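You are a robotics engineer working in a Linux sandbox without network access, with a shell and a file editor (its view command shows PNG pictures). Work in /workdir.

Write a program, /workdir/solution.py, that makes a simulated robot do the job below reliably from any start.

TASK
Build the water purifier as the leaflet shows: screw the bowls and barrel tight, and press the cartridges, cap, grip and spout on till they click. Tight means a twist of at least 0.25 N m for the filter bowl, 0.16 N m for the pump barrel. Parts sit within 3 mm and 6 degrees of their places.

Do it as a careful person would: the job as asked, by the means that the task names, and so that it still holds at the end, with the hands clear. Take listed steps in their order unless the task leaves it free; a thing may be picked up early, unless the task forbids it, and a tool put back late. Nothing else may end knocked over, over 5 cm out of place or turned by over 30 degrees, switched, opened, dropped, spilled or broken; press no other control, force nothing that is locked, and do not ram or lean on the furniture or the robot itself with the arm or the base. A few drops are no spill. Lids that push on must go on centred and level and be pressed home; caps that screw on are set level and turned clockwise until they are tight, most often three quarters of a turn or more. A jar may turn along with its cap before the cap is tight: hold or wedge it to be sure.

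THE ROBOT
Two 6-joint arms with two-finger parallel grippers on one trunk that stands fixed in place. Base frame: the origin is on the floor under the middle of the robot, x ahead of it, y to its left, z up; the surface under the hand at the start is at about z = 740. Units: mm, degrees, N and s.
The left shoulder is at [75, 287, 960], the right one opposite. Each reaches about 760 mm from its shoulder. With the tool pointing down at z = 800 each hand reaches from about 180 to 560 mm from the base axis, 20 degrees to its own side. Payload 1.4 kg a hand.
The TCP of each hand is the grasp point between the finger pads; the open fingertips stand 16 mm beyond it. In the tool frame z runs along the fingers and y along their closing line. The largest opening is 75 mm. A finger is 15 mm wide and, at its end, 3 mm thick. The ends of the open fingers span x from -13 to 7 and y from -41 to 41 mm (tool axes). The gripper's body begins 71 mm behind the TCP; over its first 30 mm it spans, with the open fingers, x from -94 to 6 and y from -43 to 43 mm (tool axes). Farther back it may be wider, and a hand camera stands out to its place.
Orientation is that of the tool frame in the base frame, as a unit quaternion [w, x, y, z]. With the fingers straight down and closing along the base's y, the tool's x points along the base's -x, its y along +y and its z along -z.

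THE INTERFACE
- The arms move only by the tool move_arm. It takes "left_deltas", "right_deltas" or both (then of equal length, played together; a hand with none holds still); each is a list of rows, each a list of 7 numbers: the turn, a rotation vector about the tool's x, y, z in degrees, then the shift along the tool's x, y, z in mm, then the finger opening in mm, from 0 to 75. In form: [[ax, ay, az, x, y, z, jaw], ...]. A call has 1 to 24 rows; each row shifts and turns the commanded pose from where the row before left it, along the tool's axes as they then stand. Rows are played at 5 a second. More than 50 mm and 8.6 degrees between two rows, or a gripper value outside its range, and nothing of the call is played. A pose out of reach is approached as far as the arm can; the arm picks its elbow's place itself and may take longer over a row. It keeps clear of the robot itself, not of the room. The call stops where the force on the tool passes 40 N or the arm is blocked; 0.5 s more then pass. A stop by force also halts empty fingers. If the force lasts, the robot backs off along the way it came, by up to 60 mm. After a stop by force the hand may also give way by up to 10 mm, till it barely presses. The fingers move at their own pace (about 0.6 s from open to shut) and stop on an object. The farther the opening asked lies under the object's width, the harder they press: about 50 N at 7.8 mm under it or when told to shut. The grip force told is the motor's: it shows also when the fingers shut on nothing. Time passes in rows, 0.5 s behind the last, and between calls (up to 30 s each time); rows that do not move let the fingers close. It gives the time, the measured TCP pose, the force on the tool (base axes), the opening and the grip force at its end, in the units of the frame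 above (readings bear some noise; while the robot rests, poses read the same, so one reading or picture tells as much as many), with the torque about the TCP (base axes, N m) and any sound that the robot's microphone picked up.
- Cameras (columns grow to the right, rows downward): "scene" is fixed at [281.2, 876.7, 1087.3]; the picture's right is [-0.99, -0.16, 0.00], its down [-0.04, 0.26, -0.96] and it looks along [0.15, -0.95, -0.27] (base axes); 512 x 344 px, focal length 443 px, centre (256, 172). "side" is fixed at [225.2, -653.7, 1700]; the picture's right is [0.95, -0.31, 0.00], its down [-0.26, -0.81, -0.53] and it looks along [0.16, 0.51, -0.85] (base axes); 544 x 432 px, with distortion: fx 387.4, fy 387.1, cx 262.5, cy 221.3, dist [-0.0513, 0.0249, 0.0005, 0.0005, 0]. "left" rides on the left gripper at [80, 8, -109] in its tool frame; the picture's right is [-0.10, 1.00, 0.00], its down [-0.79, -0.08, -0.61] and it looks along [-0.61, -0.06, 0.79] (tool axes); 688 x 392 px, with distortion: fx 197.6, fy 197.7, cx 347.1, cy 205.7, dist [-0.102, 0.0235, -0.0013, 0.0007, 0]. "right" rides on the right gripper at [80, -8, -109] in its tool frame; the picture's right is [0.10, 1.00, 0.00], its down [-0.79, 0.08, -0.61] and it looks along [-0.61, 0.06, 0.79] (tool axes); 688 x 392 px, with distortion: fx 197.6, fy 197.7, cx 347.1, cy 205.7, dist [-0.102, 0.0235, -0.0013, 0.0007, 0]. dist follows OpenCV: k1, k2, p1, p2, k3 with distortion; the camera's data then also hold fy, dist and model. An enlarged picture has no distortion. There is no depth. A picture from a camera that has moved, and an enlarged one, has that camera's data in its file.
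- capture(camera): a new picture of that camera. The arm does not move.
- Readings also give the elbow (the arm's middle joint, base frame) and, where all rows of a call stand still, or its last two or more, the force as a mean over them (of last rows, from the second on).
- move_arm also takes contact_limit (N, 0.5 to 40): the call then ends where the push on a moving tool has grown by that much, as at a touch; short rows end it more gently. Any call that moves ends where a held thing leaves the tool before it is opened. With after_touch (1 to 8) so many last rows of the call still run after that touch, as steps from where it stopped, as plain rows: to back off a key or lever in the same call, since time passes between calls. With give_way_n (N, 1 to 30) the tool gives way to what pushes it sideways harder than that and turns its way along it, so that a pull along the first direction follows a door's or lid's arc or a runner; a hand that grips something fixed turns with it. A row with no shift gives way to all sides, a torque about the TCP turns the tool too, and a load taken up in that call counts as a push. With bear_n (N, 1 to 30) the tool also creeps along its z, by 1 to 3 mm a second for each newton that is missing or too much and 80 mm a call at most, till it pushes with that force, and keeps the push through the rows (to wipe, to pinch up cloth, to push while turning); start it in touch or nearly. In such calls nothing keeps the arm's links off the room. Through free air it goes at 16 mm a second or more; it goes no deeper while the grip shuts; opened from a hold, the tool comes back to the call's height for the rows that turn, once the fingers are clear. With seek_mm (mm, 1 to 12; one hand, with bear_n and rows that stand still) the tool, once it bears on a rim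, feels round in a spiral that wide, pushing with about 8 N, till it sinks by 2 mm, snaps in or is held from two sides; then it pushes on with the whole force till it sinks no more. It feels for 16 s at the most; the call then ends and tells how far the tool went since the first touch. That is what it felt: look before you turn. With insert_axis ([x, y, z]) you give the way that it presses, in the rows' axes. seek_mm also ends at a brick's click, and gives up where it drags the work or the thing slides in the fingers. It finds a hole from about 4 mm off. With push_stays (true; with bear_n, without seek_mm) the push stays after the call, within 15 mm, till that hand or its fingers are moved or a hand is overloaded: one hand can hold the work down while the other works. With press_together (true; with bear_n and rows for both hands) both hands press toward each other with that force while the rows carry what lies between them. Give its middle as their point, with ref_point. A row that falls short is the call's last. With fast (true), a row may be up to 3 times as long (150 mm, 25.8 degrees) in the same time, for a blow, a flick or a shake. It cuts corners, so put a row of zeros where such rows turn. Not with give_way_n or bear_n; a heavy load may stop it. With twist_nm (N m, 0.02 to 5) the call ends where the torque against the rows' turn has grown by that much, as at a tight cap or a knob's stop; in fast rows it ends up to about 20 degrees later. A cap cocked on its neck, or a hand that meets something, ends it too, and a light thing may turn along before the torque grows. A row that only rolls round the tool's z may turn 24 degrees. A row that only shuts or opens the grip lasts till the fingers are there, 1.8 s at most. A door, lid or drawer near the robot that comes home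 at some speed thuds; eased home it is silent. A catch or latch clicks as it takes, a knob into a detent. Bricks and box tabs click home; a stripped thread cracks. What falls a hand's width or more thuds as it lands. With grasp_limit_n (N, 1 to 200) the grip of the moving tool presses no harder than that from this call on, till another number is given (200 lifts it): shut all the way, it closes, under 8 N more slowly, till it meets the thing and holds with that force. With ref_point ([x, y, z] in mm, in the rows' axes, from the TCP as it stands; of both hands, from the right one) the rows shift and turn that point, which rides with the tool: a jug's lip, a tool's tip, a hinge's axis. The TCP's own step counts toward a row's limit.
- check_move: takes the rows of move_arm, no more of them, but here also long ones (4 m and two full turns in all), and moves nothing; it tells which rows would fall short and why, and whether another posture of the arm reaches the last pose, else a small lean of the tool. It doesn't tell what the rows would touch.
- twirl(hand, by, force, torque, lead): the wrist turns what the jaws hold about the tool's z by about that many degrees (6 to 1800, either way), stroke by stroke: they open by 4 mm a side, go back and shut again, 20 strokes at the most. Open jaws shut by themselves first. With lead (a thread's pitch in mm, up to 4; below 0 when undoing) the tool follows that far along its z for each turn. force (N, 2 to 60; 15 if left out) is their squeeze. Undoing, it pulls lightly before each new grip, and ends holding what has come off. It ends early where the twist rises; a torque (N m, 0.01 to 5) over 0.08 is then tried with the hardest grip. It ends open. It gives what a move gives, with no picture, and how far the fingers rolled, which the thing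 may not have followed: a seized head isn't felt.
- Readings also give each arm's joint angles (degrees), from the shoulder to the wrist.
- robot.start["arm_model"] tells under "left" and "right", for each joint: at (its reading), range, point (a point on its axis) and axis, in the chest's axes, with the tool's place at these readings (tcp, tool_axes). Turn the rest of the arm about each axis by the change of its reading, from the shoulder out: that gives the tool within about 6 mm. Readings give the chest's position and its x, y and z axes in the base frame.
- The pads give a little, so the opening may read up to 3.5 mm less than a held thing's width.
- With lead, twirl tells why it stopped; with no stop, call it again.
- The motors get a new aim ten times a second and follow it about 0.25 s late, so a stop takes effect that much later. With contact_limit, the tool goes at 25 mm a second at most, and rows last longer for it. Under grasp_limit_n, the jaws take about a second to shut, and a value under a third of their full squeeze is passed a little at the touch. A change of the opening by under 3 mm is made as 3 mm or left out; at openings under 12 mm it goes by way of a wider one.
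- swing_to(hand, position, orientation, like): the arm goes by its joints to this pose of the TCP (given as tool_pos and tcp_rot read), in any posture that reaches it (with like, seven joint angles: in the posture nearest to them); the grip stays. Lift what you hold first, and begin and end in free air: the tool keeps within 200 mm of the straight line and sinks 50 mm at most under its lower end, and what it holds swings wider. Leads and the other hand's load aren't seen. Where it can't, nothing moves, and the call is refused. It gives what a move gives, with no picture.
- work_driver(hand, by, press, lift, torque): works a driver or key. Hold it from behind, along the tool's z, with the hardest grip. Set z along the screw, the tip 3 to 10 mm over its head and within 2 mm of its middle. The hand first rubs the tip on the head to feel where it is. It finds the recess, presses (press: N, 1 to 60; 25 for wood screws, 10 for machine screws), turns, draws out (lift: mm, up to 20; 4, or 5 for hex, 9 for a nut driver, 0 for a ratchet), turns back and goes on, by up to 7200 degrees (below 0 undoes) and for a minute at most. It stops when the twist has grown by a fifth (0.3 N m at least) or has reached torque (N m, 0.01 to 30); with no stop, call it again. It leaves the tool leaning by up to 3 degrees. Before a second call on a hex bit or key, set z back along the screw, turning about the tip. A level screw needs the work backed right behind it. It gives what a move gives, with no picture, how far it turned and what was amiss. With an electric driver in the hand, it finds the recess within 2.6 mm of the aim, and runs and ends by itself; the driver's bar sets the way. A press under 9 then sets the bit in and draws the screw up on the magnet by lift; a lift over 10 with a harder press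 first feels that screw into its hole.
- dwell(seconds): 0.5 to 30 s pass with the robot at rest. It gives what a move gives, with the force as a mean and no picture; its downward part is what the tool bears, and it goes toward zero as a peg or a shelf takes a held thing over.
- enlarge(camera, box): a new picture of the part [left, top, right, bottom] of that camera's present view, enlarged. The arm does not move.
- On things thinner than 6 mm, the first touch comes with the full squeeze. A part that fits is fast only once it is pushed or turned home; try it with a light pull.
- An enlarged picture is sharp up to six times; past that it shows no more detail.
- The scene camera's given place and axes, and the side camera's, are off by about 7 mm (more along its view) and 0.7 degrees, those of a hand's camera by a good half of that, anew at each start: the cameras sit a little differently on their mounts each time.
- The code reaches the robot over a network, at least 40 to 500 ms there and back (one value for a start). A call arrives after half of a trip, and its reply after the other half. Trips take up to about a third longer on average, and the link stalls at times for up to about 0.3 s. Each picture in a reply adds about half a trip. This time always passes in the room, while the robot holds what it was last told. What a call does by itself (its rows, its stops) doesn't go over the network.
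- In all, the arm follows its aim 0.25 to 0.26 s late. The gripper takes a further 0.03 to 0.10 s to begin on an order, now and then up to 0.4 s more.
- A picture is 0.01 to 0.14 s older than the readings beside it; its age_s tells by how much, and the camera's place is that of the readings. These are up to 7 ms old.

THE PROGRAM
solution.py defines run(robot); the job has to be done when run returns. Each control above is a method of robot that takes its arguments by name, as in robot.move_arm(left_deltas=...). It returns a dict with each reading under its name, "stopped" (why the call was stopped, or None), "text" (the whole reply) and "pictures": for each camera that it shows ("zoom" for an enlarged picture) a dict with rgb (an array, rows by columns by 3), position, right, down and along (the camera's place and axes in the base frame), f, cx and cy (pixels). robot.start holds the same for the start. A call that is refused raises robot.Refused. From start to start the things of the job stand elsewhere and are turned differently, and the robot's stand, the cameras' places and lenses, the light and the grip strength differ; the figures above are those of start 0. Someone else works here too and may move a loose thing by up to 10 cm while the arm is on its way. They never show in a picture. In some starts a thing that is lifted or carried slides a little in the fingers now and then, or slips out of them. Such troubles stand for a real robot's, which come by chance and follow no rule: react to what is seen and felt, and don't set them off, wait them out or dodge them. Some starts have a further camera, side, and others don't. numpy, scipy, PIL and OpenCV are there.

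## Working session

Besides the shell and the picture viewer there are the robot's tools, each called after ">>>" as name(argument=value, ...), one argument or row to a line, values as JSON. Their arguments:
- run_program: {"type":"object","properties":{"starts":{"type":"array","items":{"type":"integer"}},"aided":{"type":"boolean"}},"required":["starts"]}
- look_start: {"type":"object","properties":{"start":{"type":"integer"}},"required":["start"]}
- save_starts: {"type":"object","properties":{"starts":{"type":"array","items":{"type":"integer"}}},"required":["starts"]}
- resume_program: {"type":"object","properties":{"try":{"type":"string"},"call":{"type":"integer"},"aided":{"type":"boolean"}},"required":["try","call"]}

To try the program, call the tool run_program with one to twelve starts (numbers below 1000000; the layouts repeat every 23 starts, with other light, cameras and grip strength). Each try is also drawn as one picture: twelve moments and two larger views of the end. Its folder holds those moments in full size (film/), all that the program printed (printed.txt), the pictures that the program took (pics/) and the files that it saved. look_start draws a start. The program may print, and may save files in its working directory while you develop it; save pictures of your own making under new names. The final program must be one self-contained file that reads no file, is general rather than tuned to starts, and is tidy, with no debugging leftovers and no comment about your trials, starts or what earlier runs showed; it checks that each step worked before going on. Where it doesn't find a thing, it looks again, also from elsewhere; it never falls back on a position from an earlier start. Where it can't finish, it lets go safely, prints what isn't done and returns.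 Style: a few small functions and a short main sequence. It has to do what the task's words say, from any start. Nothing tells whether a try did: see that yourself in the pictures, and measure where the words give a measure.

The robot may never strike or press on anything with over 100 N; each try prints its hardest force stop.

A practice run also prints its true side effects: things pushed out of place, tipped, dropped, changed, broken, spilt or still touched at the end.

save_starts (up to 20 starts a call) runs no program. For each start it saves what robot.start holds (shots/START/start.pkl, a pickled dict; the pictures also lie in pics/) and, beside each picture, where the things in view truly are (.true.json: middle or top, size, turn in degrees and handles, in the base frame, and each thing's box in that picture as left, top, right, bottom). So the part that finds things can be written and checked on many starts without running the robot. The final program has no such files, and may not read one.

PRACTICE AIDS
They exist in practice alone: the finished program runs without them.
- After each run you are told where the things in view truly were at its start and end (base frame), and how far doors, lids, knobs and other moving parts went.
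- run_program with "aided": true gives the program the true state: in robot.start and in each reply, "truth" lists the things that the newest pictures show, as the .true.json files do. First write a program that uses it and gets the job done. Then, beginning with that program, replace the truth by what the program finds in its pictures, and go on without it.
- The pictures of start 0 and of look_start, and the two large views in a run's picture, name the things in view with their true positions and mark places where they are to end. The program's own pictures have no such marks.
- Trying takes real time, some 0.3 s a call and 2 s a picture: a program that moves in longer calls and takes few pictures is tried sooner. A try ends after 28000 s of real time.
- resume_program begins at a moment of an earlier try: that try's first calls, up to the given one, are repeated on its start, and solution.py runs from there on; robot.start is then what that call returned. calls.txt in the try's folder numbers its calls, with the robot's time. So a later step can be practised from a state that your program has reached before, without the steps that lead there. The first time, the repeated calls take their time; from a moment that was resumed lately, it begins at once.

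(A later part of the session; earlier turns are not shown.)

```bash
cd /workdir && cat src/c_view.py src/d_arm.py src/e_calib.py
```

```text
# ---------------------------------------------------------------- pictures

class View:
    """A picture without distortion, the pose of its camera and the solids that stand in its way."""

    def __init__(self, picture, pose, screens):
        self.rgb, self.pose, self.screens = picture['rgb'], pose, screens
        self.f, self.centre = picture['f'], np.array([picture['cx'], picture['cy']]) - .5
        self.image = cv2.GaussianBlur(np.sqrt(self.rgb.astype(np.float32) + 4), (0, 0), .7)

    def behind(self, solids):
        """The same view with further solids in its way."""
        view = copy.copy(self)
        view.screens = np.r_[self.screens, solids @ self.pose]
        return view

    def local(self, points):
        return (points - self.pose[:3, 3]) @ self.pose[:3, :3]

    def project(self, points):
        p = self.local(points)
        return self.centre + self.f * p[..., :2] / np.maximum(p[..., 2:], 1)

    def covers(self, pixels):
        return ((pixels > 3) & (pixels < np.array(self.rgb.shape[1::-1]) - 4)).all(-1)

    def sees(self, points):
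        return self.covers(self.project(points)) & ~hidden(self.local(points), np.zeros(3), self.screens)

    def normals(self, edges):
        """Where the edges lie in the picture, and their outward directions there."""
        pixels = self.project(edges[:, :3])
        normal = unit(self.project(edges[:, :3] + .1 * edges[:, 3:6]) - pixels) @ [[0, 1], [-1, 0]]
        outward = self.project(edges[:, :3] + .1 * edges[:, 6:9]) - pixels
        return pixels, normal * np.where((outward * normal).sum(1) < 0, -1, 1)[:, None]


def sample(image, pixels):
    p = pixels.astype(np.float32).reshape(len(pixels), -1, 2)
    values = cv2.remap(image, p[..., 0], p[..., 1], cv2.INTER_LINEAR, borderMode=cv2.BORDER_REPLICATE)
    return values.reshape(pixels.shape[:-1] + image.shape[2:])


def contrast(steps, change):
    """How strong the colour steps are, and how strong in the way that is expected."""
    grey = steps.mean(-1, keepdims=True)
    strength = np.sqrt(grey[..., 0] ** 2 + 4 * ((steps - grey) ** 2).mean(-1))
    return strength, np.where(change.any(-1), np.maximum((steps * change).sum(-1), 0), .7 * strength)


def nearest_edges(view, edges, reach):
    """For each edge sample: the way (px) to the picture's edge, the trust in it and the direction."""
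    pixels, normal = view.normals(edges)
    k = np.arange(-int(2 * reach) - 3, int(2 * reach) + 4)
    across = pixels[:, None] + k[:, None] * normal[:, None]
    along = 1.5 * normal[:, None] @ [[0, 1], [-1, 0]]
    colours = sum(sample(view.image, across + s * along) for s in (-1, 0, 1)) / 3
    strength, fitting = contrast(colours[:, 2:] - colours[:, :-2], edges[:, None, 9:])
    before, here, after, fitting, k = strength[:, :-2], strength[:, 1:-1], strength[:, 2:], fitting[:, 1:-1], k[2:-2]
    merit = np.where((here >= before) & (here > after), fitting / (fitting + .6), 0) * np.exp(-.5 * (k / reach) ** 2)
    best = np.arange(len(edges)), merit.argmax(1)
    way = k[best[1]] + np.clip((before - after) / (2 * (before - 2 * here + after) - 1e-6), -.5, .5)[best]
    return way, (merit[best] > 0) * fitting[best] ** 2 / (fitting[best] ** 2 + .09), normal


def fit(shape, pose, views, spread, reach=6):
    """Moves the pose till the shape's edges lie on those of the pictures. Gives it and the share of edges met.

    spread: how far it may be expected to turn (degrees) and shift (mm), about and along the world's axes.
    """
    prior, start, met = np.diag(1 / np.square(spread, dtype=float)), pose, 0
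    for reach in np.repeat(np.geomspace(reach, 1.3, 5), 2):
        centre, rows = apply(pose, shape.middle), []
        for view in views:
            edges = shape.edges(pose, view.pose[:3, 3])
            edges = edges[view.sees(edges[:, :3])]
            if len(edges):
                way, trust, normal = nearest_edges(view, edges, reach)
                p = view.local(edges[:, :3])
                pull = view.f / p[:, 2:] * np.c_[normal, -(normal * p[:, :2]).sum(1) / p[:, 2]] @ view.pose[:3, :3].T
                rows.append(np.c_[np.radians(np.cross(edges[:, :3] - centre, pull)), pull, way, trust])
        if sum(map(len, rows)) < 12:
            return start, 0
        rows, step = np.vstack(rows), np.zeros(6)
        J, way, trust = rows[:, :6], rows[:, 6], rows[:, 7]
        back = prior @ untwist(start @ inv(pose), centre)
        for _ in range(4):
            weight = trust / (1 + (2 * (way - J @ step) / reach) ** 2) ** 2 / reach
            step = np.linalg.solve(J.T * weight @ J + prior, J.T * weight @ way + back)
        pose, met = twist(step, centre) @ pose, np.mean(trust * (abs(way - J @ step) < 1.3))
    return pose, met


def search(shape, poses, view, span, count=3):
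    """Slides each of the poses over the table by up to span mm; gives those that meet the most edges."""
    pixel = norm(apply(poses[0], shape.middle) - view.pose[:3, 3]) / view.f
    step = max(span / 30, 2 * pixel, 2.5)
    blur = cv2.GaussianBlur(view.image, (0, 0), .5 * step / pixel)
    slopes = [cv2.Sobel(blur, cv2.CV_32F, i, 1 - i) * (step / pixel / 5) for i in (1, 0)]
    offsets = np.stack(np.meshgrid(*[np.arange(-span, span + 1, step)] * 2, [0]), -1).reshape(-1, 3)
    found = []
    for pose in poses:
        edges = shape.edges(pose, view.pose[:3, 3])
        edges = edges[::len(edges) // 70 + 1]
        normal = view.normals(edges)[1].astype(np.float32)[:, None, :, None]
        pixels = view.project(edges[:, None, :3] + offsets)
        gx, gy = (sample(s, pixels) for s in slopes)
        fitting = contrast(gx * normal[:, :, 0] + gy * normal[:, :, 1], edges[:, None, 9:].astype(np.float32))[1]
        askew = contrast(gx * normal[:, :, 1] - gy * normal[:, :, 0], np.zeros(3))[0]
        fitting = np.maximum(fitting - askew, 0) * view.covers(pixels)
        merit = (fitting / (fitting + .4)).mean(0)
        found.append((merit.max(), shift(*offsets[merit.argmax()]) @ pose))
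    return [pose for _, pose in sorted(found, key=lambda f: -f[0])[:count]]


# ---------------------------------------------------------------- arms

LOW, HIGH = np.array([-100, -80, 32, -84, -84, -114]), np.array([100, 112, 165, 84, 84, 114])
FOREARM, CRANK = np.hypot(60, 245), np.degrees(np.arctan2(60, 245))
TABLE = 740
OPEN = 75


def links(side, q):
    """The poses of elbow, wrist and tool in the robot's frame for the joint angles q."""
    q = np.moveaxis(q, -1, 0)
    elbow = shift(60, 300 * side, 960) @ rot('z', q[0]) @ shift(20) @ rot('y', q[1]) @ shift(z=264) @ rot('y', q[2])
    wrist = elbow @ shift(-60, 0, 245) @ rot('y', q[3]) @ shift(z=74)
    return elbow, wrist, wrist @ rot('x', q[4]) @ rot('z', q[5]) @ shift(44, 0, 166.3)


def forward(side, q):
    return links(side, q)[2]


def inverse(side, T):
    """The joint angles for the tool's pose in the robot's frame; NaN where it is out of reach."""
    wrist = (T @ [-44, 0, -166.3, 1])[..., :3] - [60, 300 * side, 960]
    M = rot('z', -azimuth(wrist)) @ T
    pitch = np.radians((np.degrees(np.arctan2(M[..., 0, 2], M[..., 2, 2])) + 40) % 360 - 40)
    r, z = np.hypot(wrist[..., 0], wrist[..., 1]) - 20 - 74 * np.sin(pitch), wrist[..., 2] - 74 * np.cos(pitch)
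    with np.errstate(invalid='ignore'):
        bend = np.arccos((r * r + z * z - 264 ** 2 - FOREARM ** 2) / (2 * 264 * FOREARM))
    lift = np.arctan2(r, z) - np.arctan2(FOREARM * np.sin(bend), 264 + FOREARM * np.cos(bend))
    q = [np.radians(azimuth(wrist)), lift, bend, pitch - lift - bend,
         np.arcsin(np.clip(-M[..., 1, 2], -1, 1)), np.arctan2(M[..., 1, 0], M[..., 1, 1])]
    return np.degrees(np.stack(q, -1)) + [0, 0, CRANK, -CRANK, 0, 0]


def camera_pose(picture):
    return frame(Rotation.from_matrix(np.transpose([picture[k] for k in ('right', 'down', 'along')])), picture['position'])


def straight(a, b):
    """Poses along the straight way from a to b."""
    w = untwist(b @ inv(a), a[:3, 3])
    n = int(max(norm(w[:3]) / 4, norm(w[3:]) / 8)) + 1
    return np.array([twist(w * k / n, a[:3, 3]) @ a for k in range(1, n + 1)])


class Arm:
    """One arm: turns its readings into true poses and drives it against the friction of its joints."""

    def __init__(self, robot, name):
        self.robot, self.name, self.side = robot, name, 1 if name == 'left' else -1
        self.offset, self.sag, self.stand = np.zeros(6), np.zeros(3), np.array([-530., 0, -TABLE])
        self.friction = np.array([.25, .75, .48, .42, .52, .42])
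        self.fix, self.jaw, self.part, self.hold = np.eye(4), OPEN, None, None
        self.read(robot.start)
        self.aim, self.lens = self.q, robot.start['pictures'][name]
        self.mount = self.told_mount = inv(forward(self.side, self.q)) @ camera_pose(self.lens)

    def read(self, reply):
        w, x, y, z = reply[self.name + '_tcp_rot']
        self.q = inverse(self.side, frame(Rotation.from_quat([x, y, z, w]), reply[self.name + '_tool_pos']))
        self.gap, self.force = reply[self.name + '_finger_gap'], np.array(reply[self.name + '_contact_force'])

    def error(self, q):
        """By how much the joints truly stand beyond their readings."""
        levers = np.sin(np.radians(np.cumsum(q[..., 1:4], -1))) * [1, 1, .8]
        error = np.zeros_like(q) + self.offset
        error[..., 1:4] += self.sag * np.cumsum(levers[..., ::-1], -1)[..., ::-1]
        return error

    def pose_at(self, q):
        return self.fix @ shift(*self.stand) @ forward(self.side, q + self.error(q))

    @property
    def pose(self):
        return self.pose_at(self.q)

    @property
    def shoulder(self):
        return self.stand + [60, 300 * self.side, 960]

    def joints(self, T):
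        """The readings at which the tool truly has that pose."""
        q = inverse(self.side, inv(self.fix @ shift(*self.stand)) @ T)
        return q - self.error(q - self.offset)

    def room(self, T):
        """Degrees left to the nearest joint limit at that pose; below zero where it is out of reach."""
        q = self.joints(T)
        return np.nan_to_num(np.minimum(q - LOW, HIGH - q).min(-1), nan=-99)

    def send(self, aims, **options):
        """Plays rows that take the arm's aim through these joint angles."""
        poses = forward(self.side, np.vstack([self.aim, *aims]))
        rows = [[*map(float, untwist(inv(a) @ b)), float(self.jaw)] for a, b in zip(poses, poses[1:])]
        reply = self.robot.move_arm(**{self.name + '_deltas': rows}, **options)
        self.read(reply)
        self.aim = self.q if reply['stopped'] else aims[-1]
        return reply

    def follow(self, path, pace=30, **options):
        """Goes along a path of joint readings at about pace mm a row."""
        path = np.vstack([self.q, *path])
        if np.isnan(path).any():
            raise Failed(f'the {self.name} arm cannot reach there')
        poses = forward(self.side, path)
        turns = Rotation.from_matrix((inv(poses[:-1]) @ poses[1:])[:, :3, :3]).magnitude()
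        lengths = np.r_[0, np.cumsum(np.maximum(norm(np.diff(poses[:, :3, 3], axis=0), axis=1), 320 * turns))]
        n = int(lengths[-1] / pace) + 2
        marks = lengths[-1] * np.clip((np.arange(n + 1) - .5) / (n - 1), 0, 1)
        steps = np.transpose([np.interp(marks, lengths, column) for column in path.T])
        lag = lead = np.clip(self.aim - self.q, -self.friction, self.friction)
        aims = []
        for before, q in zip(steps, steps[1:]):
            lead = np.clip(lead + 6 * (q - before), -self.friction, self.friction)
            aims.append(q + lead)
        self.aim = self.q + lag
        for k in range(0, len(aims), 24):
            reply = self.send(aims[k:k + 24], **options)
            if reply['stopped']:
                return reply
        self.friction = self.friction + .05 * np.clip(path[-1] - self.q, -.5, .5) * (lead - lag) / self.friction
        return reply

    def move(self, T, pace=20, within=None, **options):
        """Takes the tool straight to a pose, and corrects it till it is within so many mm."""
        reply = self.follow(self.joints(straight(self.pose, T)), pace, **options)
        for _ in range(4):
            if not within or reply['stopped'] or norm((T - self.pose)[:3, 3]) < within:
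                break
            reply = self.follow([self.joints(T)], **options)
        return reply

    def grip(self, jaw, **options):
        self.jaw = jaw
        return self.send([self.aim], **options)

    def look(self, points=None):
        """An enlarged picture that holds these points, or all that lies before the fingers."""
        height, width = self.lens['rgb'].shape[:2]
        centre, box = np.array([self.lens['cx'], self.lens['cy']]), np.array([width / 4, 0, width * 3 / 4, height / 2])
        if points is not None:
            p = apply(inv(self.pose @ self.mount), points)
            p = np.clip(p[:, :2] / np.maximum(p[:, 2:], 1), -1.3, 1.3)
            r2 = (p ** 2).sum(1, keepdims=True)
            pixels = centre + self.lens['f'] * p * (1 + self.lens['dist'][0] * r2 + self.lens['dist'][1] * r2 ** 2)
            half = np.maximum(np.ptp(pixels, axis=0) / 2 + 5, np.array([width, height]) / 12)
            middle = np.clip((pixels.min(0) + pixels.max(0)) / 2, half, [width, height] - half)
            box = np.clip(np.r_[middle - half, middle + half], 0, [width, height] * 2)
        picture = self.robot.enlarge(camera=self.name, box=[int(b) for b in box])['pictures']['zoom']
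        self.q = inverse(self.side, camera_pose(picture) @ inv(self.told_mount))
        return View(picture, self.pose @ self.mount, hand_solids(self.gap)[:3] @ self.mount)


# ---------------------------------------------------------------- calibration

def viewpoints(arm, target, near, far, roll=0):
    """Postures, high over the table, from which the hand's camera sees the target; the steepest looks come first."""
    rng = np.random.default_rng(0)
    way, roll = unit(rng.normal([.5, 0, -1], .6, (2000, 3))), rng.uniform(-roll, roll, 2000)
    eyes = target - way * rng.uniform(near, far, (2000, 1))
    radial = azimuth(eyes - arm.shoulder)
    upright = wrap(azimuth(way) - radial) * -way[:, 2]
    poses = (shift(*eyes.T) @ rot('z', azimuth(way)) @ rot('y', angle(way, Z)) @ rot('z', roll + upright)
             @ rot('y', 15) @ shift(-80, 0, 109))[np.argsort(way[:, 2])]
    return arm.joints(poses[(arm.room(poses) > 4) & (poses[:, 2, 3] > 215) & (poses[:, 0, 3] - arm.stand[0] > 270)])


def parking(arm):
    return np.array([30 * arm.side, 0, 85, 80, 0, 0])


def swing(arm, q):
    """Goes by the joints to q."""
    arm.fix = np.eye(4)
    reply = arm.follow(np.linspace(arm.q, q, 30)[1:], 36)
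    if reply['stopped']:
        raise Failed(f'the {arm.name} arm was stopped: {reply["stopped"]}')


def find_base(view, span):
    """Where the base seems to be for a camera whose pose is known only roughly, and the share of its edges met."""
    guesses = [shift(z=z) @ rot('x', tilt) @ rot('z', yaw) for z in (-22, 0, 22) for tilt in (-4, 0, 4) for yaw in (-7, -3.5, 0, 3.5, 7)]
    found = [search(BASE, [rot('y', lean) @ guess for lean in (-4, 0, 4)], view, 20, 1)[0] for guess in search(BASE, guesses, view, span, 4)]
    return max((fit(BASE, pose, [view], [4, 4, 4, 30, 30, 20], 8) for pose in found), key=lambda f: f[1])


def measure_mount(arm):
    """Learns where the camera sits on the hand from a picture of the fingertips."""
    view = arm.look(apply(arm.pose, [(0, y, z) for y in (-55, 55) for z in (-25, 30)]))
    view.pose, view.screens = np.eye(4), view.screens[:0]
    guesses = search(Fingertips(), shift(z=np.arange(-12, 13, 4)) @ inv(arm.told_mount), view, 14)
    hand, met = max((fit(Fingertips(), guess, [view], [.3, .3, .3, 5, 5, 5], 8) for guess in guesses), key=lambda f: f[1])
    if met > .55:
        arm.mount = inv(hand)
    return met > .55


def tune(arm, sights, mount):
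    """Fits the arm's joint errors, stand and camera mount to sights of the base: (readings, true camera pose)."""
    stand = np.r_[arm.stand[:2], -TABLE]
    q, cameras = (np.array(column) for column in zip(*sights))

    def misfit(x):
        arm.offset, arm.stand, arm.mount, arm.sag = x[:6], stand + x[6:9], twist(x[9:15], 10 * Z) @ mount, x[15:]
        errors = [untwist(e) / [.2, .3, .15, .6, .6, .6] for e in arm.pose_at(q) @ arm.mount @ inv(cameras)]
        return np.r_[np.ravel(errors), x / np.repeat([2.5, 60, 1, .3, .4, .15, .4], [6, 2, 1, 3, 3, 2, 1])]

    start = least_squares(misfit, np.zeros(18)).x
    misfit(least_squares(misfit, start, loss='soft_l1').x)


def varied(arm, q, count):
    """A short tour through so many of the postures, as unlike each other as can be."""
    chosen = [arm.q]
    for _ in range(count):
        chosen.append(q[np.min([norm(q - c, axis=1) for c in chosen], 0).argmax()])
    tour = [chosen.pop(0)]
    while chosen:
        tour.append(chosen.pop(int(np.argmin([abs(c - tour[-1]).max() for c in chosen]))))
    return tour[1:]


def calibrate(arm):
    """Finds the base, then learns the arm's errors from pictures of it."""
    first = arm.stand
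    for aside, distance in ((0, 500), (150, 480), (-150, 480), (0, 400)):
        arm.stand = first + [0, aside, 0]
        swing(arm, viewpoints(arm, np.zeros(3), distance - 20, distance + 20)[0])
        if measure_mount(arm):
            view = arm.look()
            base, met = find_base(view, 200)
            if met > .6:
                break
    else:
        raise Failed('the base is not to be seen')
    arm.stand = arm.stand - base[:3, 3] * [1, 1, 0]
    mount, shots, sights = arm.mount, [(arm.q, view)], [(arm.q, inv(base) @ view.pose)]
    tune(arm, sights, mount)
    for q in varied(arm, viewpoints(arm, 26 * Z, 290, 420, 90), 8):
        swing(arm, q)
        view = arm.look(BASE.skin * 1.15)
        base, met = find_base(view, 45) if len(sights) < 5 else fit(BASE, np.eye(4), [view], [1, 1, 1, 5, 5, 5], 12)
        shots.append((arm.q, view))
        if met > .6:
            sights.append((arm.q, inv(base) @ view.pose))
            tune(arm, sights, mount)
    for _ in range(2):
        sights = []
        for q, view in shots:
            view.pose = arm.pose_at(q) @ arm.mount
            base, met = fit(BASE, np.eye(4), [view], [.5, .5, .5, 3, 3, 3], 5)
            if met > .55:
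                sights.append((q, inv(base) @ view.pose))
        if len(sights) < 6:
            raise Failed(f'the {arm.name} arm could not be calibrated')
        tune(arm, sights, mount)
    swing(arm, parking(arm))
```

```bash
cd /workdir && cat src/f_bench.py src/g_find.py
```

```text
# ---------------------------------------------------------------- free ways

class Relief:
    """The heights of all that stands on the table, grown sideways by several margins."""
    MARGINS, CORNER, CELL = np.array([2, 6, 10, 16]), np.array([-600, -900]), 2

    def __init__(self, things):
        heights = np.zeros((900, 520), np.float32)
        for points in sorted((apply(pose, piece.skin) for shape, pose in things for piece in shape.pieces), key=lambda p: p[:, 2].max()):
            cv2.fillConvexPoly(heights, cv2.convexHull(self.cells(points)), points[:, 2].max())
        self.heights = np.array([cv2.dilate(heights, cv2.getStructuringElement(cv2.MORPH_ELLIPSE, (m + 1, m + 1))) for m in self.MARGINS])

    def cells(self, points):
        return np.clip(np.int32((points[..., :2] - self.CORNER) / self.CELL + .5), 0, [519, 899]).astype(np.int32)

    def clearance(self, points):
        """About how far each set of points keeps from everything, up to the widest margin."""
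        x, y = np.moveaxis(self.cells(points), -1, 0)
        over = (points[..., 2] - self.heights[:, y, x]).min(-1).T
        return np.maximum(over, [-np.inf, *self.MARGINS[:-1]]).min(-1).clip(max=self.MARGINS[-1])


class Bench:
    """The two arms and all that is known to be on the table."""

    def __init__(self, robot):
        self.arms, self.parts = [Arm(robot, 'left'), Arm(robot, 'right')], purifier_parts()
        self.fixtures, self.rng = [(BASE, np.eye(4))], np.random.default_rng(0)

    def missing(self):
        return [part for part in self.parts if part.pose is None and part not in [arm.part for arm in self.arms]]

    def things(self, but=None):
        return self.fixtures + [(part.shape, part.pose) for part in self.parts if part.pose is not None and part is not but]

    def solids(self, but=None):
        return np.vstack([shape.solids @ inv(pose) for shape, pose in self.things(but)])

    def relief(self, but=None, more=()):
        return Relief([*self.things(but), *more, (PLINTH, shift(*self.arms[0].stand[:2]))])

    def distance(self, points):
        """How far the points are from the nearer shoulder."""
        return np.min([norm(points[..., :2] - arm.shoulder[:2], axis=-1) for arm in self.arms], 0)


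PLINTH = Shape(Box((-100, -420, 0), (175, 420, 50), GREY))
FOREARM_POINTS = Cylinder(42, 120, 265, GREY, shift(x=-60)).points(24)
WRIST_POINTS = Cylinder(36, -105, 36, GREY, rot('y', 90)).points(24)


def clearances(arm, relief, poses, gap):
    """How far the fingers, and the rest of the arm, keep from everything at these poses of the tool."""
    elbow, wrist, tool = links(arm.side, arm.joints(poses))
    rest = np.hstack([apply(poses, HAND_POINTS), apply(poses @ inv(tool) @ elbow, FOREARM_POINTS),
                      apply(poses @ inv(tool) @ wrist, WRIST_POINTS)])
    return relief.clearance(apply(poses, finger_points(gap))), relief.clearance(rest)


def travel(bench, arm, goal):
    """Takes the hand up, across by the joints and down to the goal, clear of everything; the other arm makes way."""
    other = bench.arms[arm.side > 0]
    if other.part is None and abs(other.q - parking(other)).max() > 10 and abs(arm.q - parking(arm)).max() < 10:
        travel(bench, other, other.pose_at(parking(other)))
    arm.fix = np.eye(4)
    relief, here = bench.relief(), arm.pose

    def free(stops):
        poses = arm.pose_at(np.vstack([np.linspace(a, b, 24) for a, b in zip(stops, stops[1:])]))
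        gaps = [*clearances(arm, relief, poses, arm.jaw), *([relief.clearance(apply(poses @ arm.hold, arm.part.shape.skin))] if arm.part else [])]
        return np.min(gaps) > 15

    lifts = [[shift(z=z) @ T for z in range(0, 241, 30) if z == 0 or arm.room(shift(z=z) @ T) > 0] for T in (here, goal)]
    for via in ([], [parking(arm)], [parking(arm) * [0, 1, 1, 0, 0, 0]]):
        for a, b in sorted(itertools.product(*lifts), key=lambda ends: ends[0][2, 3] + ends[1][2, 3]):
            stops = [arm.joints(a), *via, arm.joints(b)]
            if free(stops):
                across = [np.linspace(p, q, 24) for p, q in zip(stops, stops[1:])]
                return checked(arm, arm.follow([arm.joints(straight(here, a)), *across, arm.joints(straight(b, goal))], 30))
    raise Failed(f'the {arm.name} arm has no free way')


def checked(arm, reply):
    if reply['stopped']:
        raise Failed(f'the {arm.name} arm was stopped: {reply["stopped"]}')
    return reply


# ---------------------------------------------------------------- finding the parts

# A colour: the mix of log red, green and blue in which it stands out from the table, and by how much at least.
TONES = {'blue': ((-1, 0, 1), .6), 'grey': ((-1, 0, 1), .13), 'red': ((.5, -1, .5), .15), 'brass': ((.5, .5, -1), .3)}


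def colour_patches(view, grid, known):
    """Maps, on a grid of points over the table, of what is blue, red, brass or grey and not among the known solids."""
    points = grid.reshape(-1, 3)
    seen = view.sees(points)
    seen[seen] = ~hidden(points[seen], view.pose[:3, 3], known - [0, 0, 0, 4])
    seen = seen.reshape(grid.shape[:2])
    r, g, b = np.moveaxis(2 * np.log(sample(view.image, view.project(grid))), -1, 0)
    tones = np.dstack([b - r, (r + b) / 2 - g])
    tones = (tones - np.median(tones[seen], axis=0)) * seen[..., None]
    wood = cv2.medianBlur(np.uint8(128 + 100 * tones[..., 0] * (abs(tones[..., 0]) < .6)), 65) / 100 - 1.28
    cold, red = tones[..., 0] - wood, tones[..., 1]
    masks = (('blue', cold > .85, 8, 1), ('red', (red > .17) & (cold < 0), 7, 8), ('brass', (red < -.09) & (cold < -.25), 4, 1.6),
             ('grey', (cold > .17) & (cold < .85), 6, 1))
    return {colour: gain * cv2.GaussianBlur(np.float32(mask & seen), (0, 0), blur) for colour, mask, blur, gain in masks}


def mark_strength(part, pose, view):
    """How plainly, from 0 to 1, the picture shows the part's mark at the end where that pose has it."""
    (low, high, cue, contrast), length, radius = part.mark, 2 * part.shape.middle[2], part.shape.pieces[0].radius
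    around = radius * rot('z', azimuth(apply(inv(pose), view.pose[:3, 3])) + np.arange(-50, 51, 2))[:, :3, 0]
    values = []
    for levels in (np.linspace(low, high, 12), length - np.linspace(low, high, 12)):
        pixels = view.project(apply(pose, around + levels[:, None, None] * Z))
        across = np.log(sample(view.image, pixels).mean((0, 2)))
        values.append(across.mean() if cue == 'light' else .2 * np.log(abs(np.diff(across, 2)).mean()))
    return np.clip((values[0] - values[1]) / contrast, .1, 1)


def colour_match(part, pose, view):
    """How well the part's outline at that pose sets off its colour from what lies around it."""
    (tone, margin), mask = TONES[part.colour], np.zeros(view.rgb.shape[:2], np.uint8)
    for piece in part.shape.pieces:
        cv2.fillConvexPoly(mask, cv2.convexHull(np.int32(view.project(apply(pose, piece.skin)))), 1)
    away = cv2.distanceTransform(1 - mask, cv2.DIST_L2, 3) * view.local(apply(pose, part.shape.middle))[2] / view.f
    tones = 2 * np.log(view.image) @ tone
    inside, outside = tones[mask > 0], tones[(away > 2) & (away < 9)]
    if not (len(inside) and len(outside)):
        return 0
    limit = np.percentile(outside, 40) + margin
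    return min(np.mean(inside > limit) / part.fill, 1) * np.mean(outside < limit)


def judged(part, guess, view):
    """The resting pose next to the guess that best suits the picture, and how well it does, from 0 to 1."""
    pose, met = fit(part.shape, guess, [view], [.4, .4, 6, 5, 5, 1.5], 9)
    return pose, met * colour_match(part, pose, view) * (mark_strength(part, pose, view) if part.mark else 1)


def identify(part, view, spot):
    """The best of all resting poses near the spot."""
    found = []
    for rest in part.rests:
        upright = abs(rest[2, 2]) > .9
        poses = shift(*spot[:2]) @ rot('z', np.arange(0, 360, 360 if upright else 12)) @ rest
        for guess in search(part.shape, poses, view, 40):
            found.append(judged(part, guess, view))
            if part.mark and not upright:
                found.append(judged(part, twist([0, 0, 180, 0, 0, 0], apply(found[-1][0], part.shape.middle)) @ found[-1][0], view))
    return max(((pose, score * view.sees(apply(pose, part.shape.skin)).mean() ** 2) for pose, score in found), key=lambda f: f[1])


def sightings(bench, arm, centre, wanted):
    """Looks closely at each patch round the centre that has a wanted part's colour; gives (score, name, pose) for each."""
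    grid = centre + np.stack(np.meshgrid(*[np.arange(-260, 261, 2.)] * 2, [15]), -1)[:, :, 0]
    inside = (grid[..., 0] - arm.stand[0] > 200) & (bench.distance(grid) < 760)
    view, found = arm.look(apply(arm.pose @ arm.mount, [(-1.1, -.8, 1), (1.1, .3, 1)])), []
    for colour, patches in colour_patches(view, grid, bench.solids()).items():
        kinds, patches = {part.name: part for part in wanted if part.colour == colour}, patches * inside
        while kinds and patches.max() > .55:
            spot = grid.reshape(-1, 3)[patches.argmax()]
            patches[norm(grid - spot, axis=-1) < 55] = 0
            close = arm.look(spot + [(-70, -70, 0), (-70, 70, 0), (70, -70, 0), (70, 70, 0), (0, 0, 115)])
            found += [(score, name, pose) for name, part in kinds.items() for pose, score in [identify(part, close, spot)]]
    return found


def assign(bench, found, least):
    """Gives the missing parts the best sightings that no other part has taken."""
    for score, name, pose in sorted(found, key=lambda f: -f[0]):
        part = next((part for part in bench.missing() if part.name == name), None)
        if part and score > least:
            others = [other.middle for other in bench.parts if other.pose is not None]
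            if all(norm(apply(pose, part.shape.middle) - middle) > 32 for middle in others):
                part.pose = pose


def survey(bench, hint=None):
    """Looks over the table, from one place after another, till no part is missing."""
    stand, found = bench.arms[0].stand * [1, 1, 0], []
    spots = [stand + (x, y * side, 0) for side in (1, -1) for x, y in ((600, 90), (600, 370), (340, 330), (330, 60))]
    if hint is not None:
        spots = [hint * [1, 1, 0]] + sorted(spots, key=lambda spot: norm(spot - hint))
    for choice in (0, 5, 20):
        for spot in spots:
            arm = bench.arms[int(spot[1] < stand[1])]
            postures = viewpoints(arm, spot, 330, 420, 2 * choice)
            travel(bench, arm, arm.pose_at(postures[choice % len(postures)]))
            found += sightings(bench, arm, spot, bench.missing())
            assign(bench, found, .5)
            if not bench.missing():
                return
        assign(bench, found, .27)
        if not bench.missing():
            return
    raise Failed('not to be found: ' + ', '.join(part.name for part in bench.missing()))
```

```bash
cd /workdir && cat src/h_plan.py src/i_hands.py src/j_fit.py src/k_main.py dev/harness.py solution.py dev/build.sh dev/pics.py
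```

```text
# ---------------------------------------------------------------- planning the grasps

HOVER, SLACK = 50, 14


def tool_costs(arm, relief, tools, gap, lift=HOVER, slope=.2):
    """What it costs to come down to each of these poses of the tool; infinite where the arm can't.

    slope: how far the fingers' closing line may be off the level.
    """
    costs = np.full(tools.shape[:-2], np.inf)
    able = (tools[..., 2, 2] < -.1) & (abs(tools[..., 2, 1]) < slope)
    able[able] = np.minimum(arm.room(tools[able]), arm.room(shift(z=lift) @ tools[able])) > 1
    if able.any():
        fingers, rest = clearances(arm, relief, tools[able], min(gap, OPEN))
        cost = 1 + 3 / arm.room(tools[able]) + 8 / (fingers + 3).clip(.1) + 10 / rest.clip(.1) + 4 * tools[able][:, 2, 1] ** 2
        costs[able] = np.where((fingers > -2) & (rest > 3), cost, np.inf)
    return costs


def grasp_costs(arm, relief, part, pose, lift=HOVER):
    """The costs of all grasps of the part at that pose."""
    costs = np.full(part.clear.shape, np.inf)
    for hold, clear in enumerate(part.clear):
        costs[hold, clear] = tool_costs(arm, relief, pose @ part.grasps[hold, clear], part.widths[hold] + SLACK, lift) + part.depths[hold] / 8
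    return costs


def fitting_costs(part, grasps):
    """A slanting hand, high on the part, sees and reaches best when the part is fitted."""
    tilt = np.degrees(np.arctan2(-grasps[..., 2, 0], -grasps[..., 2, 2]))
    height = (part.heights.max() - grasps[..., 2, 3]).clip(0)
    return np.where((tilt > 8) & (tilt < 70), ((tilt - 40) / 20) ** 2 + height / 20, np.inf)


def any_spin(part, costs):
    """A round part may be turned about its axis as one likes."""
    return costs if part.keyed else costs.min(-1, keepdims=True) + 0 * SPINS


def resting_places(bench, relief, part, count=40):
    """Free places on the table, within easy reach, to set the part down on."""
    places = []
    for _ in range(2000):
        rest = part.rests[bench.rng.integers(len(part.rests))]
        spot = bench.arms[0].stand[:2] + bench.rng.uniform([290, -420], [500, 420])
        pose = shift(*spot) @ rot('z', bench.rng.uniform(0, 360)) @ rest
        points = apply(pose, part.shape.skin)
        if len(places) < count and points[:, 2].min() < 2 and relief.clearance(points * [1, 1, 0] + 17 * Z) >= 16:
            places.append(pose)
    return places


class Plan:
    """The cheapest ways to a part's seat, by way of resting places where the grasp has to change.

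    onward: for each arm and grasp, the cost of the rest of the way. from_there: the same for each of the places.
    """

    def __init__(self, bench, part, relief):
        self.part, self.relief, self.places = part, relief, resting_places(bench, relief, part)
        seat = [grasp_costs(arm, relief, part, part.seat, part.entry + 12) + fitting_costs(part, part.grasps) for arm in bench.arms]
        costs = np.array([[grasp_costs(arm, relief, part, pose) for arm in bench.arms] for pose in self.places])
        self.onward = any_spin(part, np.array(seat))
        for _ in range(3):
            self.from_there = (costs + self.onward).min((1, 2, 3, 4))
            self.onward = np.minimum(self.onward, (any_spin(part, costs).T + self.from_there).T.min(0))

    def first_grasp(self, arms, relief):
        """The best way to pick the part up: cost, arm, grasp, opening, and how far askew the fingers shut."""
        part, ways = self.part, []
        kinds = [(0, SLACK), (0, SLACK / 2)] + [(askew, OPEN) for askew in (20, -20, 35, -35, 50, -50) if abs(part.pose[2, 2]) < .5]
        for (arm, onward), (askew, slack), hold in itertools.product(zip(arms, self.onward), kinds, range(len(part.widths))):
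            pose, gap = turned(part, hold, askew), min(part.widths[hold] + slack, OPEN)
            able = part.clear[hold] & np.isfinite(onward[hold])
            tools = pose @ part.grasps[hold, able]
            costs = tool_costs(arm, relief, tools, gap, slope=.85) + onward[hold, able]
            if askew:
                near = np.isfinite(costs)
                costs[near] += np.where(within(apply(inv(tools[near]) @ part.pose, part.shape.skin), hand_solids(gap), 2.5), np.inf, 0)
                costs += 0 if relief.clearance(apply(pose, part.shape.skin) + 3 * Z) > 0 else np.inf
            if len(costs):
                extra = part.depths[hold] / 8 + (3 + abs(askew) / 8 if askew else SLACK / slack)
                ways.append(Grasp(costs.min() + extra, arm, hold, part.grasps[hold, able][costs.argmin()], gap, askew))
        return min(ways, key=lambda way: way.cost)

    def next_stop(self, arm, may_fit=True):
        """Where the held part had best go: whether to its seat, and the part's pose there."""
        part, spins, gap = self.part, rot('z', np.arange(0, 360, 360 if self.part.keyed else 5)), arm.gap + SLACK
        poses = np.array([part.seat, *self.places])[:, None] @ spins
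        costs = np.r_[tool_costs(arm, self.relief, poses[:1] @ inv(arm.hold), gap, part.entry + 12) + fitting_costs(part, inv(arm.hold)),
                      tool_costs(arm, self.relief, poses[1:] @ inv(arm.hold), gap) + self.from_there[:, None]]
        costs[0] += 0 if may_fit else np.inf
        best = np.unravel_index(costs.argmin(), costs.shape)
        if np.isinf(costs[best]):
            raise Failed(f'the {part.name} is held so that it can go nowhere')
        return best[0] == 0, poses[best]


Grasp = collections.namedtuple('Grasp', 'cost arm hold tool gap askew')


def turned(part, hold, askew):
    """The part's pose once the fingers, shutting askew, have turned it about the place of their hold."""
    return twist([0, 0, askew, 0, 0, 0], apply(part.pose, part.heights[hold] * Z)) @ part.pose


# ---------------------------------------------------------------- picking up and setting down

def box_round(shape, pose, margin):
    points = apply(pose, shape.skin)
    return np.vstack([points[::3] + margin * way for way in (X, Y, Z, -X, -Y, -Z)])


def look_again(bench, arm, part):
    """Measures from close by where the resting part is; gives how far off it was, or marks it as missing."""
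    view = arm.look(box_round(part.shape, part.pose, 18)).behind(bench.solids(but=part))
    yaws = (0,) if abs(part.pose[2, 2]) > .9 else (-14, -7, 0, 7, 14)
    guesses = search(part.shape, [twist([0, 0, yaw, 0, 0, 0], part.middle) @ part.pose for yaw in yaws], view, 20)
    pose, score = max((judged(part, guess, view) for guess in guesses), key=lambda f: f[1])
    note('look_again', view, part.shape, pose, score=score, off=untwist(pose @ inv(part.pose), part.middle))
    if score < .2:
        hint, part.pose = part.middle, None
        survey(bench, hint)
        return np.inf
    off, part.pose = norm(apply(pose, part.shape.skin) - apply(part.pose, part.shape.skin), axis=1).max(), pose
    return off


def measure_hold(arm, view=None, spread=1):
    """Measures how the held part sits between the fingers; gives the share of its edges that are met."""
    view = copy.copy(view or arm.look(box_round(arm.part.shape, arm.pose @ arm.hold, 8)))
    view.pose, before = arm.mount, arm.hold
    arm.hold, met = fit(arm.part.shape, arm.hold, [view], spread * np.array([1, 3, 1, 3, .6, 3]), 14 * spread)
    note('hold', view, arm.part.shape, arm.hold, met=met, off=untwist(arm.hold @ inv(before), apply(before, arm.part.shape.middle)))
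    return met


def pick_up(bench, part, grasp):
    """Takes the part; False where it turns out to lie elsewhere than was thought."""
    arm, arm.jaw = grasp.arm, grasp.gap
    travel(bench, arm, shift(z=HOVER) @ turned(part, grasp.hold, grasp.askew) @ grasp.tool)
    if look_again(bench, arm, part) > 16:
        return False
    tool = turned(part, grasp.hold, grasp.askew) @ grasp.tool
    arm.move(shift(z=35) @ tool @ shift(z=-12), within=1.5)
    arm.move(tool @ shift(z=-12), 12, within=1, contact_limit=15)
    reply = arm.move(tool, 6, contact_limit=10)
    note('at grasp', off=untwist(inv(tool) @ arm.pose), stopped=reply['stopped'])
    arm.grip(0, grasp_limit_n=part.squeeze)
    note('gripped', gap=arm.gap, width=part.widths[grasp.hold])
    arm.part, arm.hold = part, inv(arm.pose) @ turned(part, grasp.hold, grasp.askew)
    arm.hold[1, 3] -= (arm.hold @ grasp.tool)[1, 3]
    part.pose = None
    checked(arm, arm.move(shift(z=HOVER) @ arm.pose, 12))
    measure_hold(arm)
    return True


def let_go(arm, pose):
    """Opens the fingers and lifts the hand off the part, which stays at that pose."""
    arm.part.pose, arm.part = pose, None
    arm.grip(min(arm.gap + SLACK + 2, OPEN))
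    arm.move(shift(z=HOVER) @ arm.pose, 12)


def set_down(bench, arm, pose):
    part = arm.part
    travel(bench, arm, shift(z=25) @ pose @ inv(arm.hold))
    measure_hold(arm)
    arm.move(shift(z=6) @ pose @ inv(arm.hold), 10, within=1.5)
    arm.move(shift(z=-1.5) @ pose @ inv(arm.hold), 4)
    note('set down', off=untwist(inv(pose) @ arm.pose @ arm.hold))
    let_go(arm, min((shift(*pose[:2, 3]) @ rot('z', azimuth(pose[:3, 2]) * (rest[2, 2] < .9)) @ shift(*-rest[:2, 3]) @ rest for rest in part.rests),
                    key=lambda rest: norm((rest - pose)[2, 2 * (not part.keyed):] * [1, 1, 1, .1][2 * (not part.keyed):])))


def bring(bench, part):
    """Gets the part into a hand that can fit it; gives that arm and the part's seat, turned to suit the arm."""
    plan = Plan(bench, part, bench.relief(part))
    for _ in range(8):
        grasp = plan.first_grasp(bench.arms, plan.relief)
        note('grasp', part=part.name, cost=grasp.cost, arm=grasp.arm.name, hold=grasp.hold, askew=grasp.askew, gap=grasp.gap,
             tilt=np.degrees(np.arctan2(-grasp.tool[2, 0], -grasp.tool[2, 2])))
        if np.isinf(grasp.cost):
            raise Failed(f'the {part.name} cannot be reached')
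        if pick_up(bench, part, grasp):
            to_seat, pose = plan.next_stop(grasp.arm)
            if to_seat:
                return grasp.arm, pose
            set_down(bench, grasp.arm, pose)
    raise Failed(f'the {part.name} could not be got hold of')


# ---------------------------------------------------------------- fitting the parts

def sight(bench, arm, seat, guide):
    """Corrects the hand's pose and the part's hold from one picture of the held part and of the guide that it goes onto."""
    part, (shape, pose) = arm.part, guide
    held = arm.pose @ arm.hold
    mouth = apply(seat, (part.entry - 20) * Z + 42 * circle(8))
    view = arm.look(np.vstack([box_round(part.shape, held, 6), mouth]))
    measure_hold(arm, view, .7)
    others = [other.solids @ inv(place) for other, place in bench.things() if other is not shape]
    view = view.behind(np.vstack([part.shape.solids @ inv(arm.pose @ arm.hold), *others]))
    seen, met = fit(shape, pose, [view], [.4, .4, .4, 3, 3, 3], 14)
    note('sight', view, shape, seen, met=met, off=untwist(seen @ inv(pose), seat[:3, 3]))
    arm.fix = pose @ inv(seen) @ arm.fix


def line_up(bench, arm, seat, height, guide=(BASE, np.eye(4))):
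    """Brings the held part to that height over its seat, as the camera sees it."""
    for _ in range(4):
        sight(bench, arm, seat, guide)
        goal = shift(z=height) @ seat
        off = untwist(inv(goal) @ arm.pose @ arm.hold)
        note('line up', off=off)
        if norm(off[3:5]) < .6 and norm(off[:2]) < .8 and abs(off[5]) < 3:
            break
        arm.move(goal @ inv(arm.hold), 8, within=.5)


# ---------------------------------------------------------------- the job

def get_ready(bench):
    """Calibrates both arms on the base and finds all parts and their stands."""
    for arm in bench.arms:
        swing(arm, parking(arm))
    for arm in bench.arms:
        arm.stand = bench.arms[0].stand
        calibrate(arm)
    survey(bench)
    a, b, piston = (part.middle * [1, 1, 0] for part in bench.parts if part.name in ('seal', 'piston'))
    bench.fixtures += [(RACK, shift(*(a + b) / 2) @ rot('z', azimuth(a - b) - 90)), (HOLDER, shift(*piston))]
"""dev only: logging, checkpoints"""
from dbg import *
import core,os,traceback
class Proxy:
    def __init__(s,robot,n=0): s.__dict__.update(r=robot,n=n,t=0,last=None,start=robot.start,Refused=robot.Refused,trace=[])
    def __getattr__(s,k):
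        f=getattr(s.r,k)
        def g(**kw):
            s.n+=1;s.last=r=f(**kw);s.t=r.get('time_s',s.t)
            if k!='enlarge':
                x=r['text'];snd=[l for l in x.split('\n') if 'sound' in l.lower() or 'click' in l or 'thud' in l or 'crack' in l]
                if r['stopped'] or snd: note('!',stopped=r['stopped'],sound=snd)
            return r
        return g
P=[None];NP=[0]
def fmt(v):
    if isinstance(v,(float,np.floating)): return '%.2f'%v
    if isinstance(v,np.ndarray): return '['+' '.join('%.1f'%x for x in v.ravel())+']'
    return str(v)
def note(tag,view=None,shape=None,pose=None,**k):
    pic=''
    if view is not None:
        NP[0]+=1;pic=' #%d'%NP[0];os.makedirs('n',exist_ok=True)
        cv2.imwrite('n/%d.jpg'%NP[0],draw(view,shape,pose)[...,::-1] if shape is not None else view.rgb[...,::-1])
        pickle.dump((tag,view.rgb,view.f,view.centre,view.pose,view.screens,pose),open('n/%d.pkl'%NP[0],'wb'))
    with open('log.txt','a') as f: f.write('%d %.0fs %s%s %s\n'%(P[0].n,P[0].t,tag,pic,' '.join(a+'='+fmt(b) for a,b in k.items())))
core.note=note
def start(robot):
    P[0]=Proxy(robot);return Bench(P[0])
def save(B,name):
    st=dict(n=P[0].n,arms=[{k:(B.parts.index(v) if k=='part' and v else v) for k,v in a.__dict__.items() if k!='robot'} for a in B.arms],
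        parts=[(p.pose,p.fitted) for p in B.parts],fixtures=[([k for k,v in vars(core).items() if v is s][0],p) for s,p in B.fixtures])
    pickle.dump(st,open(name+'.ck','wb'));note('checkpoint '+name)
def load(robot,path):
    st=pickle.load(open('/workdir/runs/'+path+'.ck','rb'))
    class R: start=pickle.load(open('/workdir/shots/0/start.pkl','rb'))
    B=Bench(R);P[0]=Proxy(robot or type('R',(),dict(start=None,Refused=None)),st['n'])
    for a,d in zip(B.arms,st['arms']):
        a.__dict__.update(d);a.robot=P[0]
        if a.part is not None: a.part=B.parts[a.part]
    for p,(pose,f) in zip(B.parts,st['parts']): p.pose,p.fitted=pose,f
    B.fixtures=[(getattr(core,k),p) for k,p in st['fixtures']]
    return B
def snap(tag,cam='side'):
    note(tag);P[0].capture(camera=cam)
def guarded(f):
    def run(robot):
        try: f(robot)
        except Exception: note('EXC '+traceback.format_exc()[-700:]);print('EXC',traceback.format_exc()[-200:])
    return run
def getview(run,i):
    tag,rgb,f,c,pose,screens,p=pickle.load(open(f'/workdir/runs/{run}/n/{i}.pkl','rb'))
    return View(dict(rgb=rgb,f=f,cx=c[0]+.5,cy=c[1]+.5),pose,screens),p
import sys; sys.path.insert(0,'/workdir/dev')
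from harness import *
@guarded
def run(robot):
    B=load(robot,'014_start0/ready')
    for part in B.parts[:2]:
        arm,seat=bring(B,part)
        travel(B,arm,shift(z=18)@seat@inv(arm.hold))
        line_up(B,arm,seat,5);save(B,'seal over')
        arm.move(seat@inv(arm.hold),4,contact_limit=6)
        box=box_round(SEAL,shift(z=-12)@seat,15)
        note('down',arm.look(box),off=untwist(inv(seat)@arm.pose@arm.hold))
        arm.grip(13);note('open',arm.look(box))
        let_go(arm,shift(z=-24)@seat);look_again(B,arm,part);note('at',z=part.pose[:3,3]);part.fitted=True
    save(B,'seals')
#!/bin/sh
cat /workdir/src/[a-z]_*.py > /workdir/dev/core.py
echo '

def note(*a, **k): pass' >> /workdir/dev/core.py
import sys,cv2; sys.path.insert(0,'/workdir/dev')
from mont import mont
d=sys.argv[1];cols=int(sys.argv[2]);ims=[]
for a in sys.argv[3:]:
    for i in (range(int(a.split('-')[0]),int(a.split('-')[1])+1) if '-' in a else [int(a)]):
        im=cv2.imread(f'/workdir/runs/{d}/n/{i}.jpg');cv2.putText(im,str(i),(5,30),0,1,(0,255,0),2);ims.append(im)
mont(ims,'/workdir/tmp/m1.png',cols,min(1,1.9/cols))
```

View /workdir/start0/pics/000_side.png

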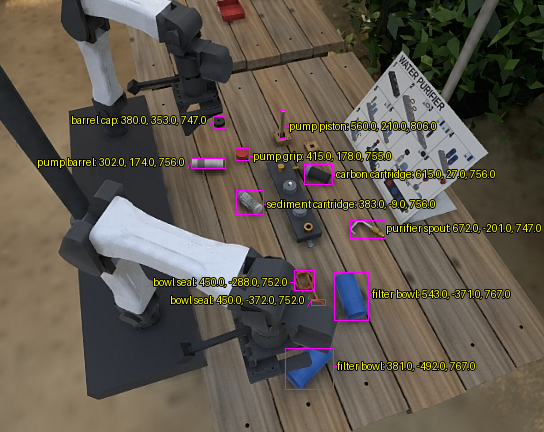

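```bash
cd /workdir && ls tmp | head -80; ls runs; cat runs/017_start0/log.txt; cat shots/0/pics/*side.true.json | head -c 3500
```

```text
dd.pkl
dd2.pkl
id.pkl
m1.png
m2.png
o.txt
res.pkl
res2.pkl
scene0.png
scene1.png
side0.png
side1.png
sp.py
t1.py
t2.py
t3.py
t4.py
t5.py
t6.py
t7.py
t8.py
002_start0
004_start0
005_start0
006_start0
006_start1
006_start10
006_start5
007_start0
007_start6
007_start8
008_start5
009_start1
010_start1
010_start10
010_start5
011_start0
011_start1
011_start10
011_start2
011_start3
011_start5
012_start0
012_start1
012_start10
012_start5
013_start23
013_start24
013_start27
013_start29
013_start30
013_start31
013_start33
013_start37
014_start0
015_start0
016_start0
017_start0
85 0s grasp part=seal cost=12.05 arm=right hold=0 askew=0 gap=19.40 tilt=25.00
87 166s look_again #1 score=0.94 off=[-0.0 0.1 0.0 2.6 1.1 -0.0]
97 179s at grasp off=[0.1 0.2 -0.1 1.0 0.5 0.7] stopped=None
98 181s gripped gap=5.70 width=5.40
100 183s hold #2 met=0.40 off=[-0.9 -0.3 0.4 -2.0 -0.3 4.2]
102 186s hold #3 met=0.43 off=[-0.2 -0.2 0.1 -0.2 0.2 0.3]
102 186s sight #4 met=0.84 off=[-0.1 0.3 0.0 -0.6 0.6 -1.2]
102 186s line up off=[0.2 -0.8 0.0 1.7 -1.1 16.1]
108 192s hold #5 met=0.39 off=[-0.1 0.0 0.1 -0.1 0.0 0.2]
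108 192s sight #6 met=0.79 off=[0.1 -0.3 -0.2 -0.1 0.2 2.7]
108 192s line up off=[-0.2 0.8 0.2 -2.6 -0.4 -5.1]
114 197s hold #7 met=0.39 off=[0.1 -0.1 -0.0 0.0 -0.0 -0.2]
114 197s sight #8 met=0.74 off=[0.0 0.2 0.1 0.1 0.0 -1.0]
114 197s line up off=[-0.1 -0.8 -0.2 1.3 0.5 2.1]
120 202s hold #9 met=0.40 off=[-0.1 0.0 0.0 0.0 0.0 0.1]
120 202s sight #10 met=0.79 off=[0.1 -0.1 0.0 0.9 -0.3 0.3]
120 202s line up off=[-0.1 0.3 -0.1 -3.4 0.6 -3.9]
125 208s checkpoint seal over 
127 209s down #11 off=[-0.3 0.3 -0.1 -3.1 -0.8 -1.2]
129 210s open #12 
132 213s look_again #13 score=0.27 off=[0.1 0.0 0.0 13.1 4.9 0.8]
132 213s at z=[13.1 29.9 26.6]
132 213s grasp part=seal cost=11.70 arm=right hold=1 askew=0 gap=19.40 tilt=25.00
134 219s look_again #14 score=0.94 off=[-0.2 -0.0 0.1 3.3 -1.2 0.2]
142 229s at grasp off=[-0.1 0.4 0.1 2.3 0.6 0.5] stopped=None
143 230s gripped gap=5.10 width=5.40
145 232s hold #15 met=0.90 off=[0.8 0.1 -0.4 -2.4 1.0 1.4]
147 236s hold #16 met=0.89 off=[-0.0 -0.1 0.0 -0.1 0.1 -0.1]
147 236s sight #17 met=0.66 off=[0.2 0.2 0.2 -0.8 1.7 -0.5]
147 236s line up off=[-0.2 -0.1 -0.3 -1.4 -2.3 14.5]
153 241s hold #18 met=0.89 off=[0.2 -0.0 -0.1 0.0 0.0 -0.1]
153 241s sight #19 met=0.56 off=[-0.1 -0.1 -0.1 0.5 -0.1 0.6]
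153 241s line up off=[-0.2 0.2 -0.0 -1.0 0.6 -1.5]
156 244s hold #20 met=0.90 off=[0.1 0.0 -0.0 -0.0 0.0 0.1]
156 244s sight #21 met=0.53 off=[-0.0 0.0 -0.1 -0.2 -0.0 0.0]
156 244s line up off=[-0.4 -0.0 -0.2 0.4 -0.0 -0.1]
156 244s checkpoint seal over 
158 246s down #22 off=[-0.2 0.1 -0.2 -1.3 -0.4 -0.7]
160 247s open #23 
163 250s look_again #24 score=0.21 off=[0.0 -0.0 -0.0 10.6 9.6 0.4]
163 250s at z=[10.6 -50.4 26.2]
163 250s checkpoint seals 
{"time_s": 0.0, "things": [{"name": "bowl seal", "centre": [450.0, -288.0, 752.0], "size": [53.0, 53.0, 4.0], "yaw": -90.0, "tilt": 0, "foot_top_z": [750.0, 754.0], "box": [294, 270, 314, 290]}, {"name": "bowl seal", "centre": [450.0, -372.0, 752.0], "size": [53.0, 53.0, 4.0], "yaw": -90.0, "tilt": 0, "foot_top_z": [750.0, 754.0], "box": [311, 299, 325, 305]}, {"name": "pump piston", "centre": [560.0, 210.0, 806.0], "size": [22.0, 22.0, 125.0], "yaw": -90.0, "tilt": 0, "foot_top_z": [744.0, 869.0], "box": [279, 110, 285, 138]}, {"name": "sediment cartridge", "centre": [383.0, -9.0, 756.0], "size": [33.0, 33.0, 80.0], "yaw": -63.0, "tilt": 90, "foot_top_z": [740.0, 773.0], "box": [236, 190, 263, 214]}, {"name": "carbon cartridge", "centre": [615.0, 27.0, 756.0], "size": [33.0, 33.0, 80.0], "yaw": -49.0, "tilt": 90, "foot_top_z": [740.0, 773.0], "box": [304, 164, 332, 184]}, {"name": "filter bowl", "centre": [381.0, -492.0, 767.0], "size": [54.0, 54.0, 108.0], "yaw": 25.0, "tilt": 90, "foot_top_z": [740.0, 794.0], "box": [285, 348, 333, 389]}, {"name": "filter bowl", "centre": [543.0, -371.0, 767.0], "size": [54.0, 54.0, 108.0], "yaw": 85.0, "tilt": 90, "foot_top_z": [740.0, 794.0], "box": [334, 272, 368, 320]}, {"name": "pump barrel", "centre": [302.0, 174.0, 756.0], "size": [32.0, 32.0, 100.0], "yaw": -18.0, "tilt": 90, "foot_top_z":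 [740.0, 772.0], "box": [191, 158, 225, 168]}, {"name": "barrel cap", "centre": [380.0, 353.0, 747.0], "size": [42.0, 42.0, 15.0], "yaw": 163.0, "tilt": 0, "foot_top_z": [740.0, 755.0], "box": [213, 116, 225, 128]}, {"name": "pump grip", "centre": [415.0, 178.0, 755.0], "size": [42.0, 42.0, 31.0], "yaw": -10.0, "tilt": 0, "foot_top_z": [740.0, 771.0], "box": [235, 148, 249, 160]}, {"name": "purifier spout", "centre": [672.0, -201.0, 747.0], "size": [59.0, 20.0, 90.0], "yaw": -150.0, "tilt": 91, "foot_top_z": [733.0, 761.0], "box": [350, 220, 385, 238]}]}
```

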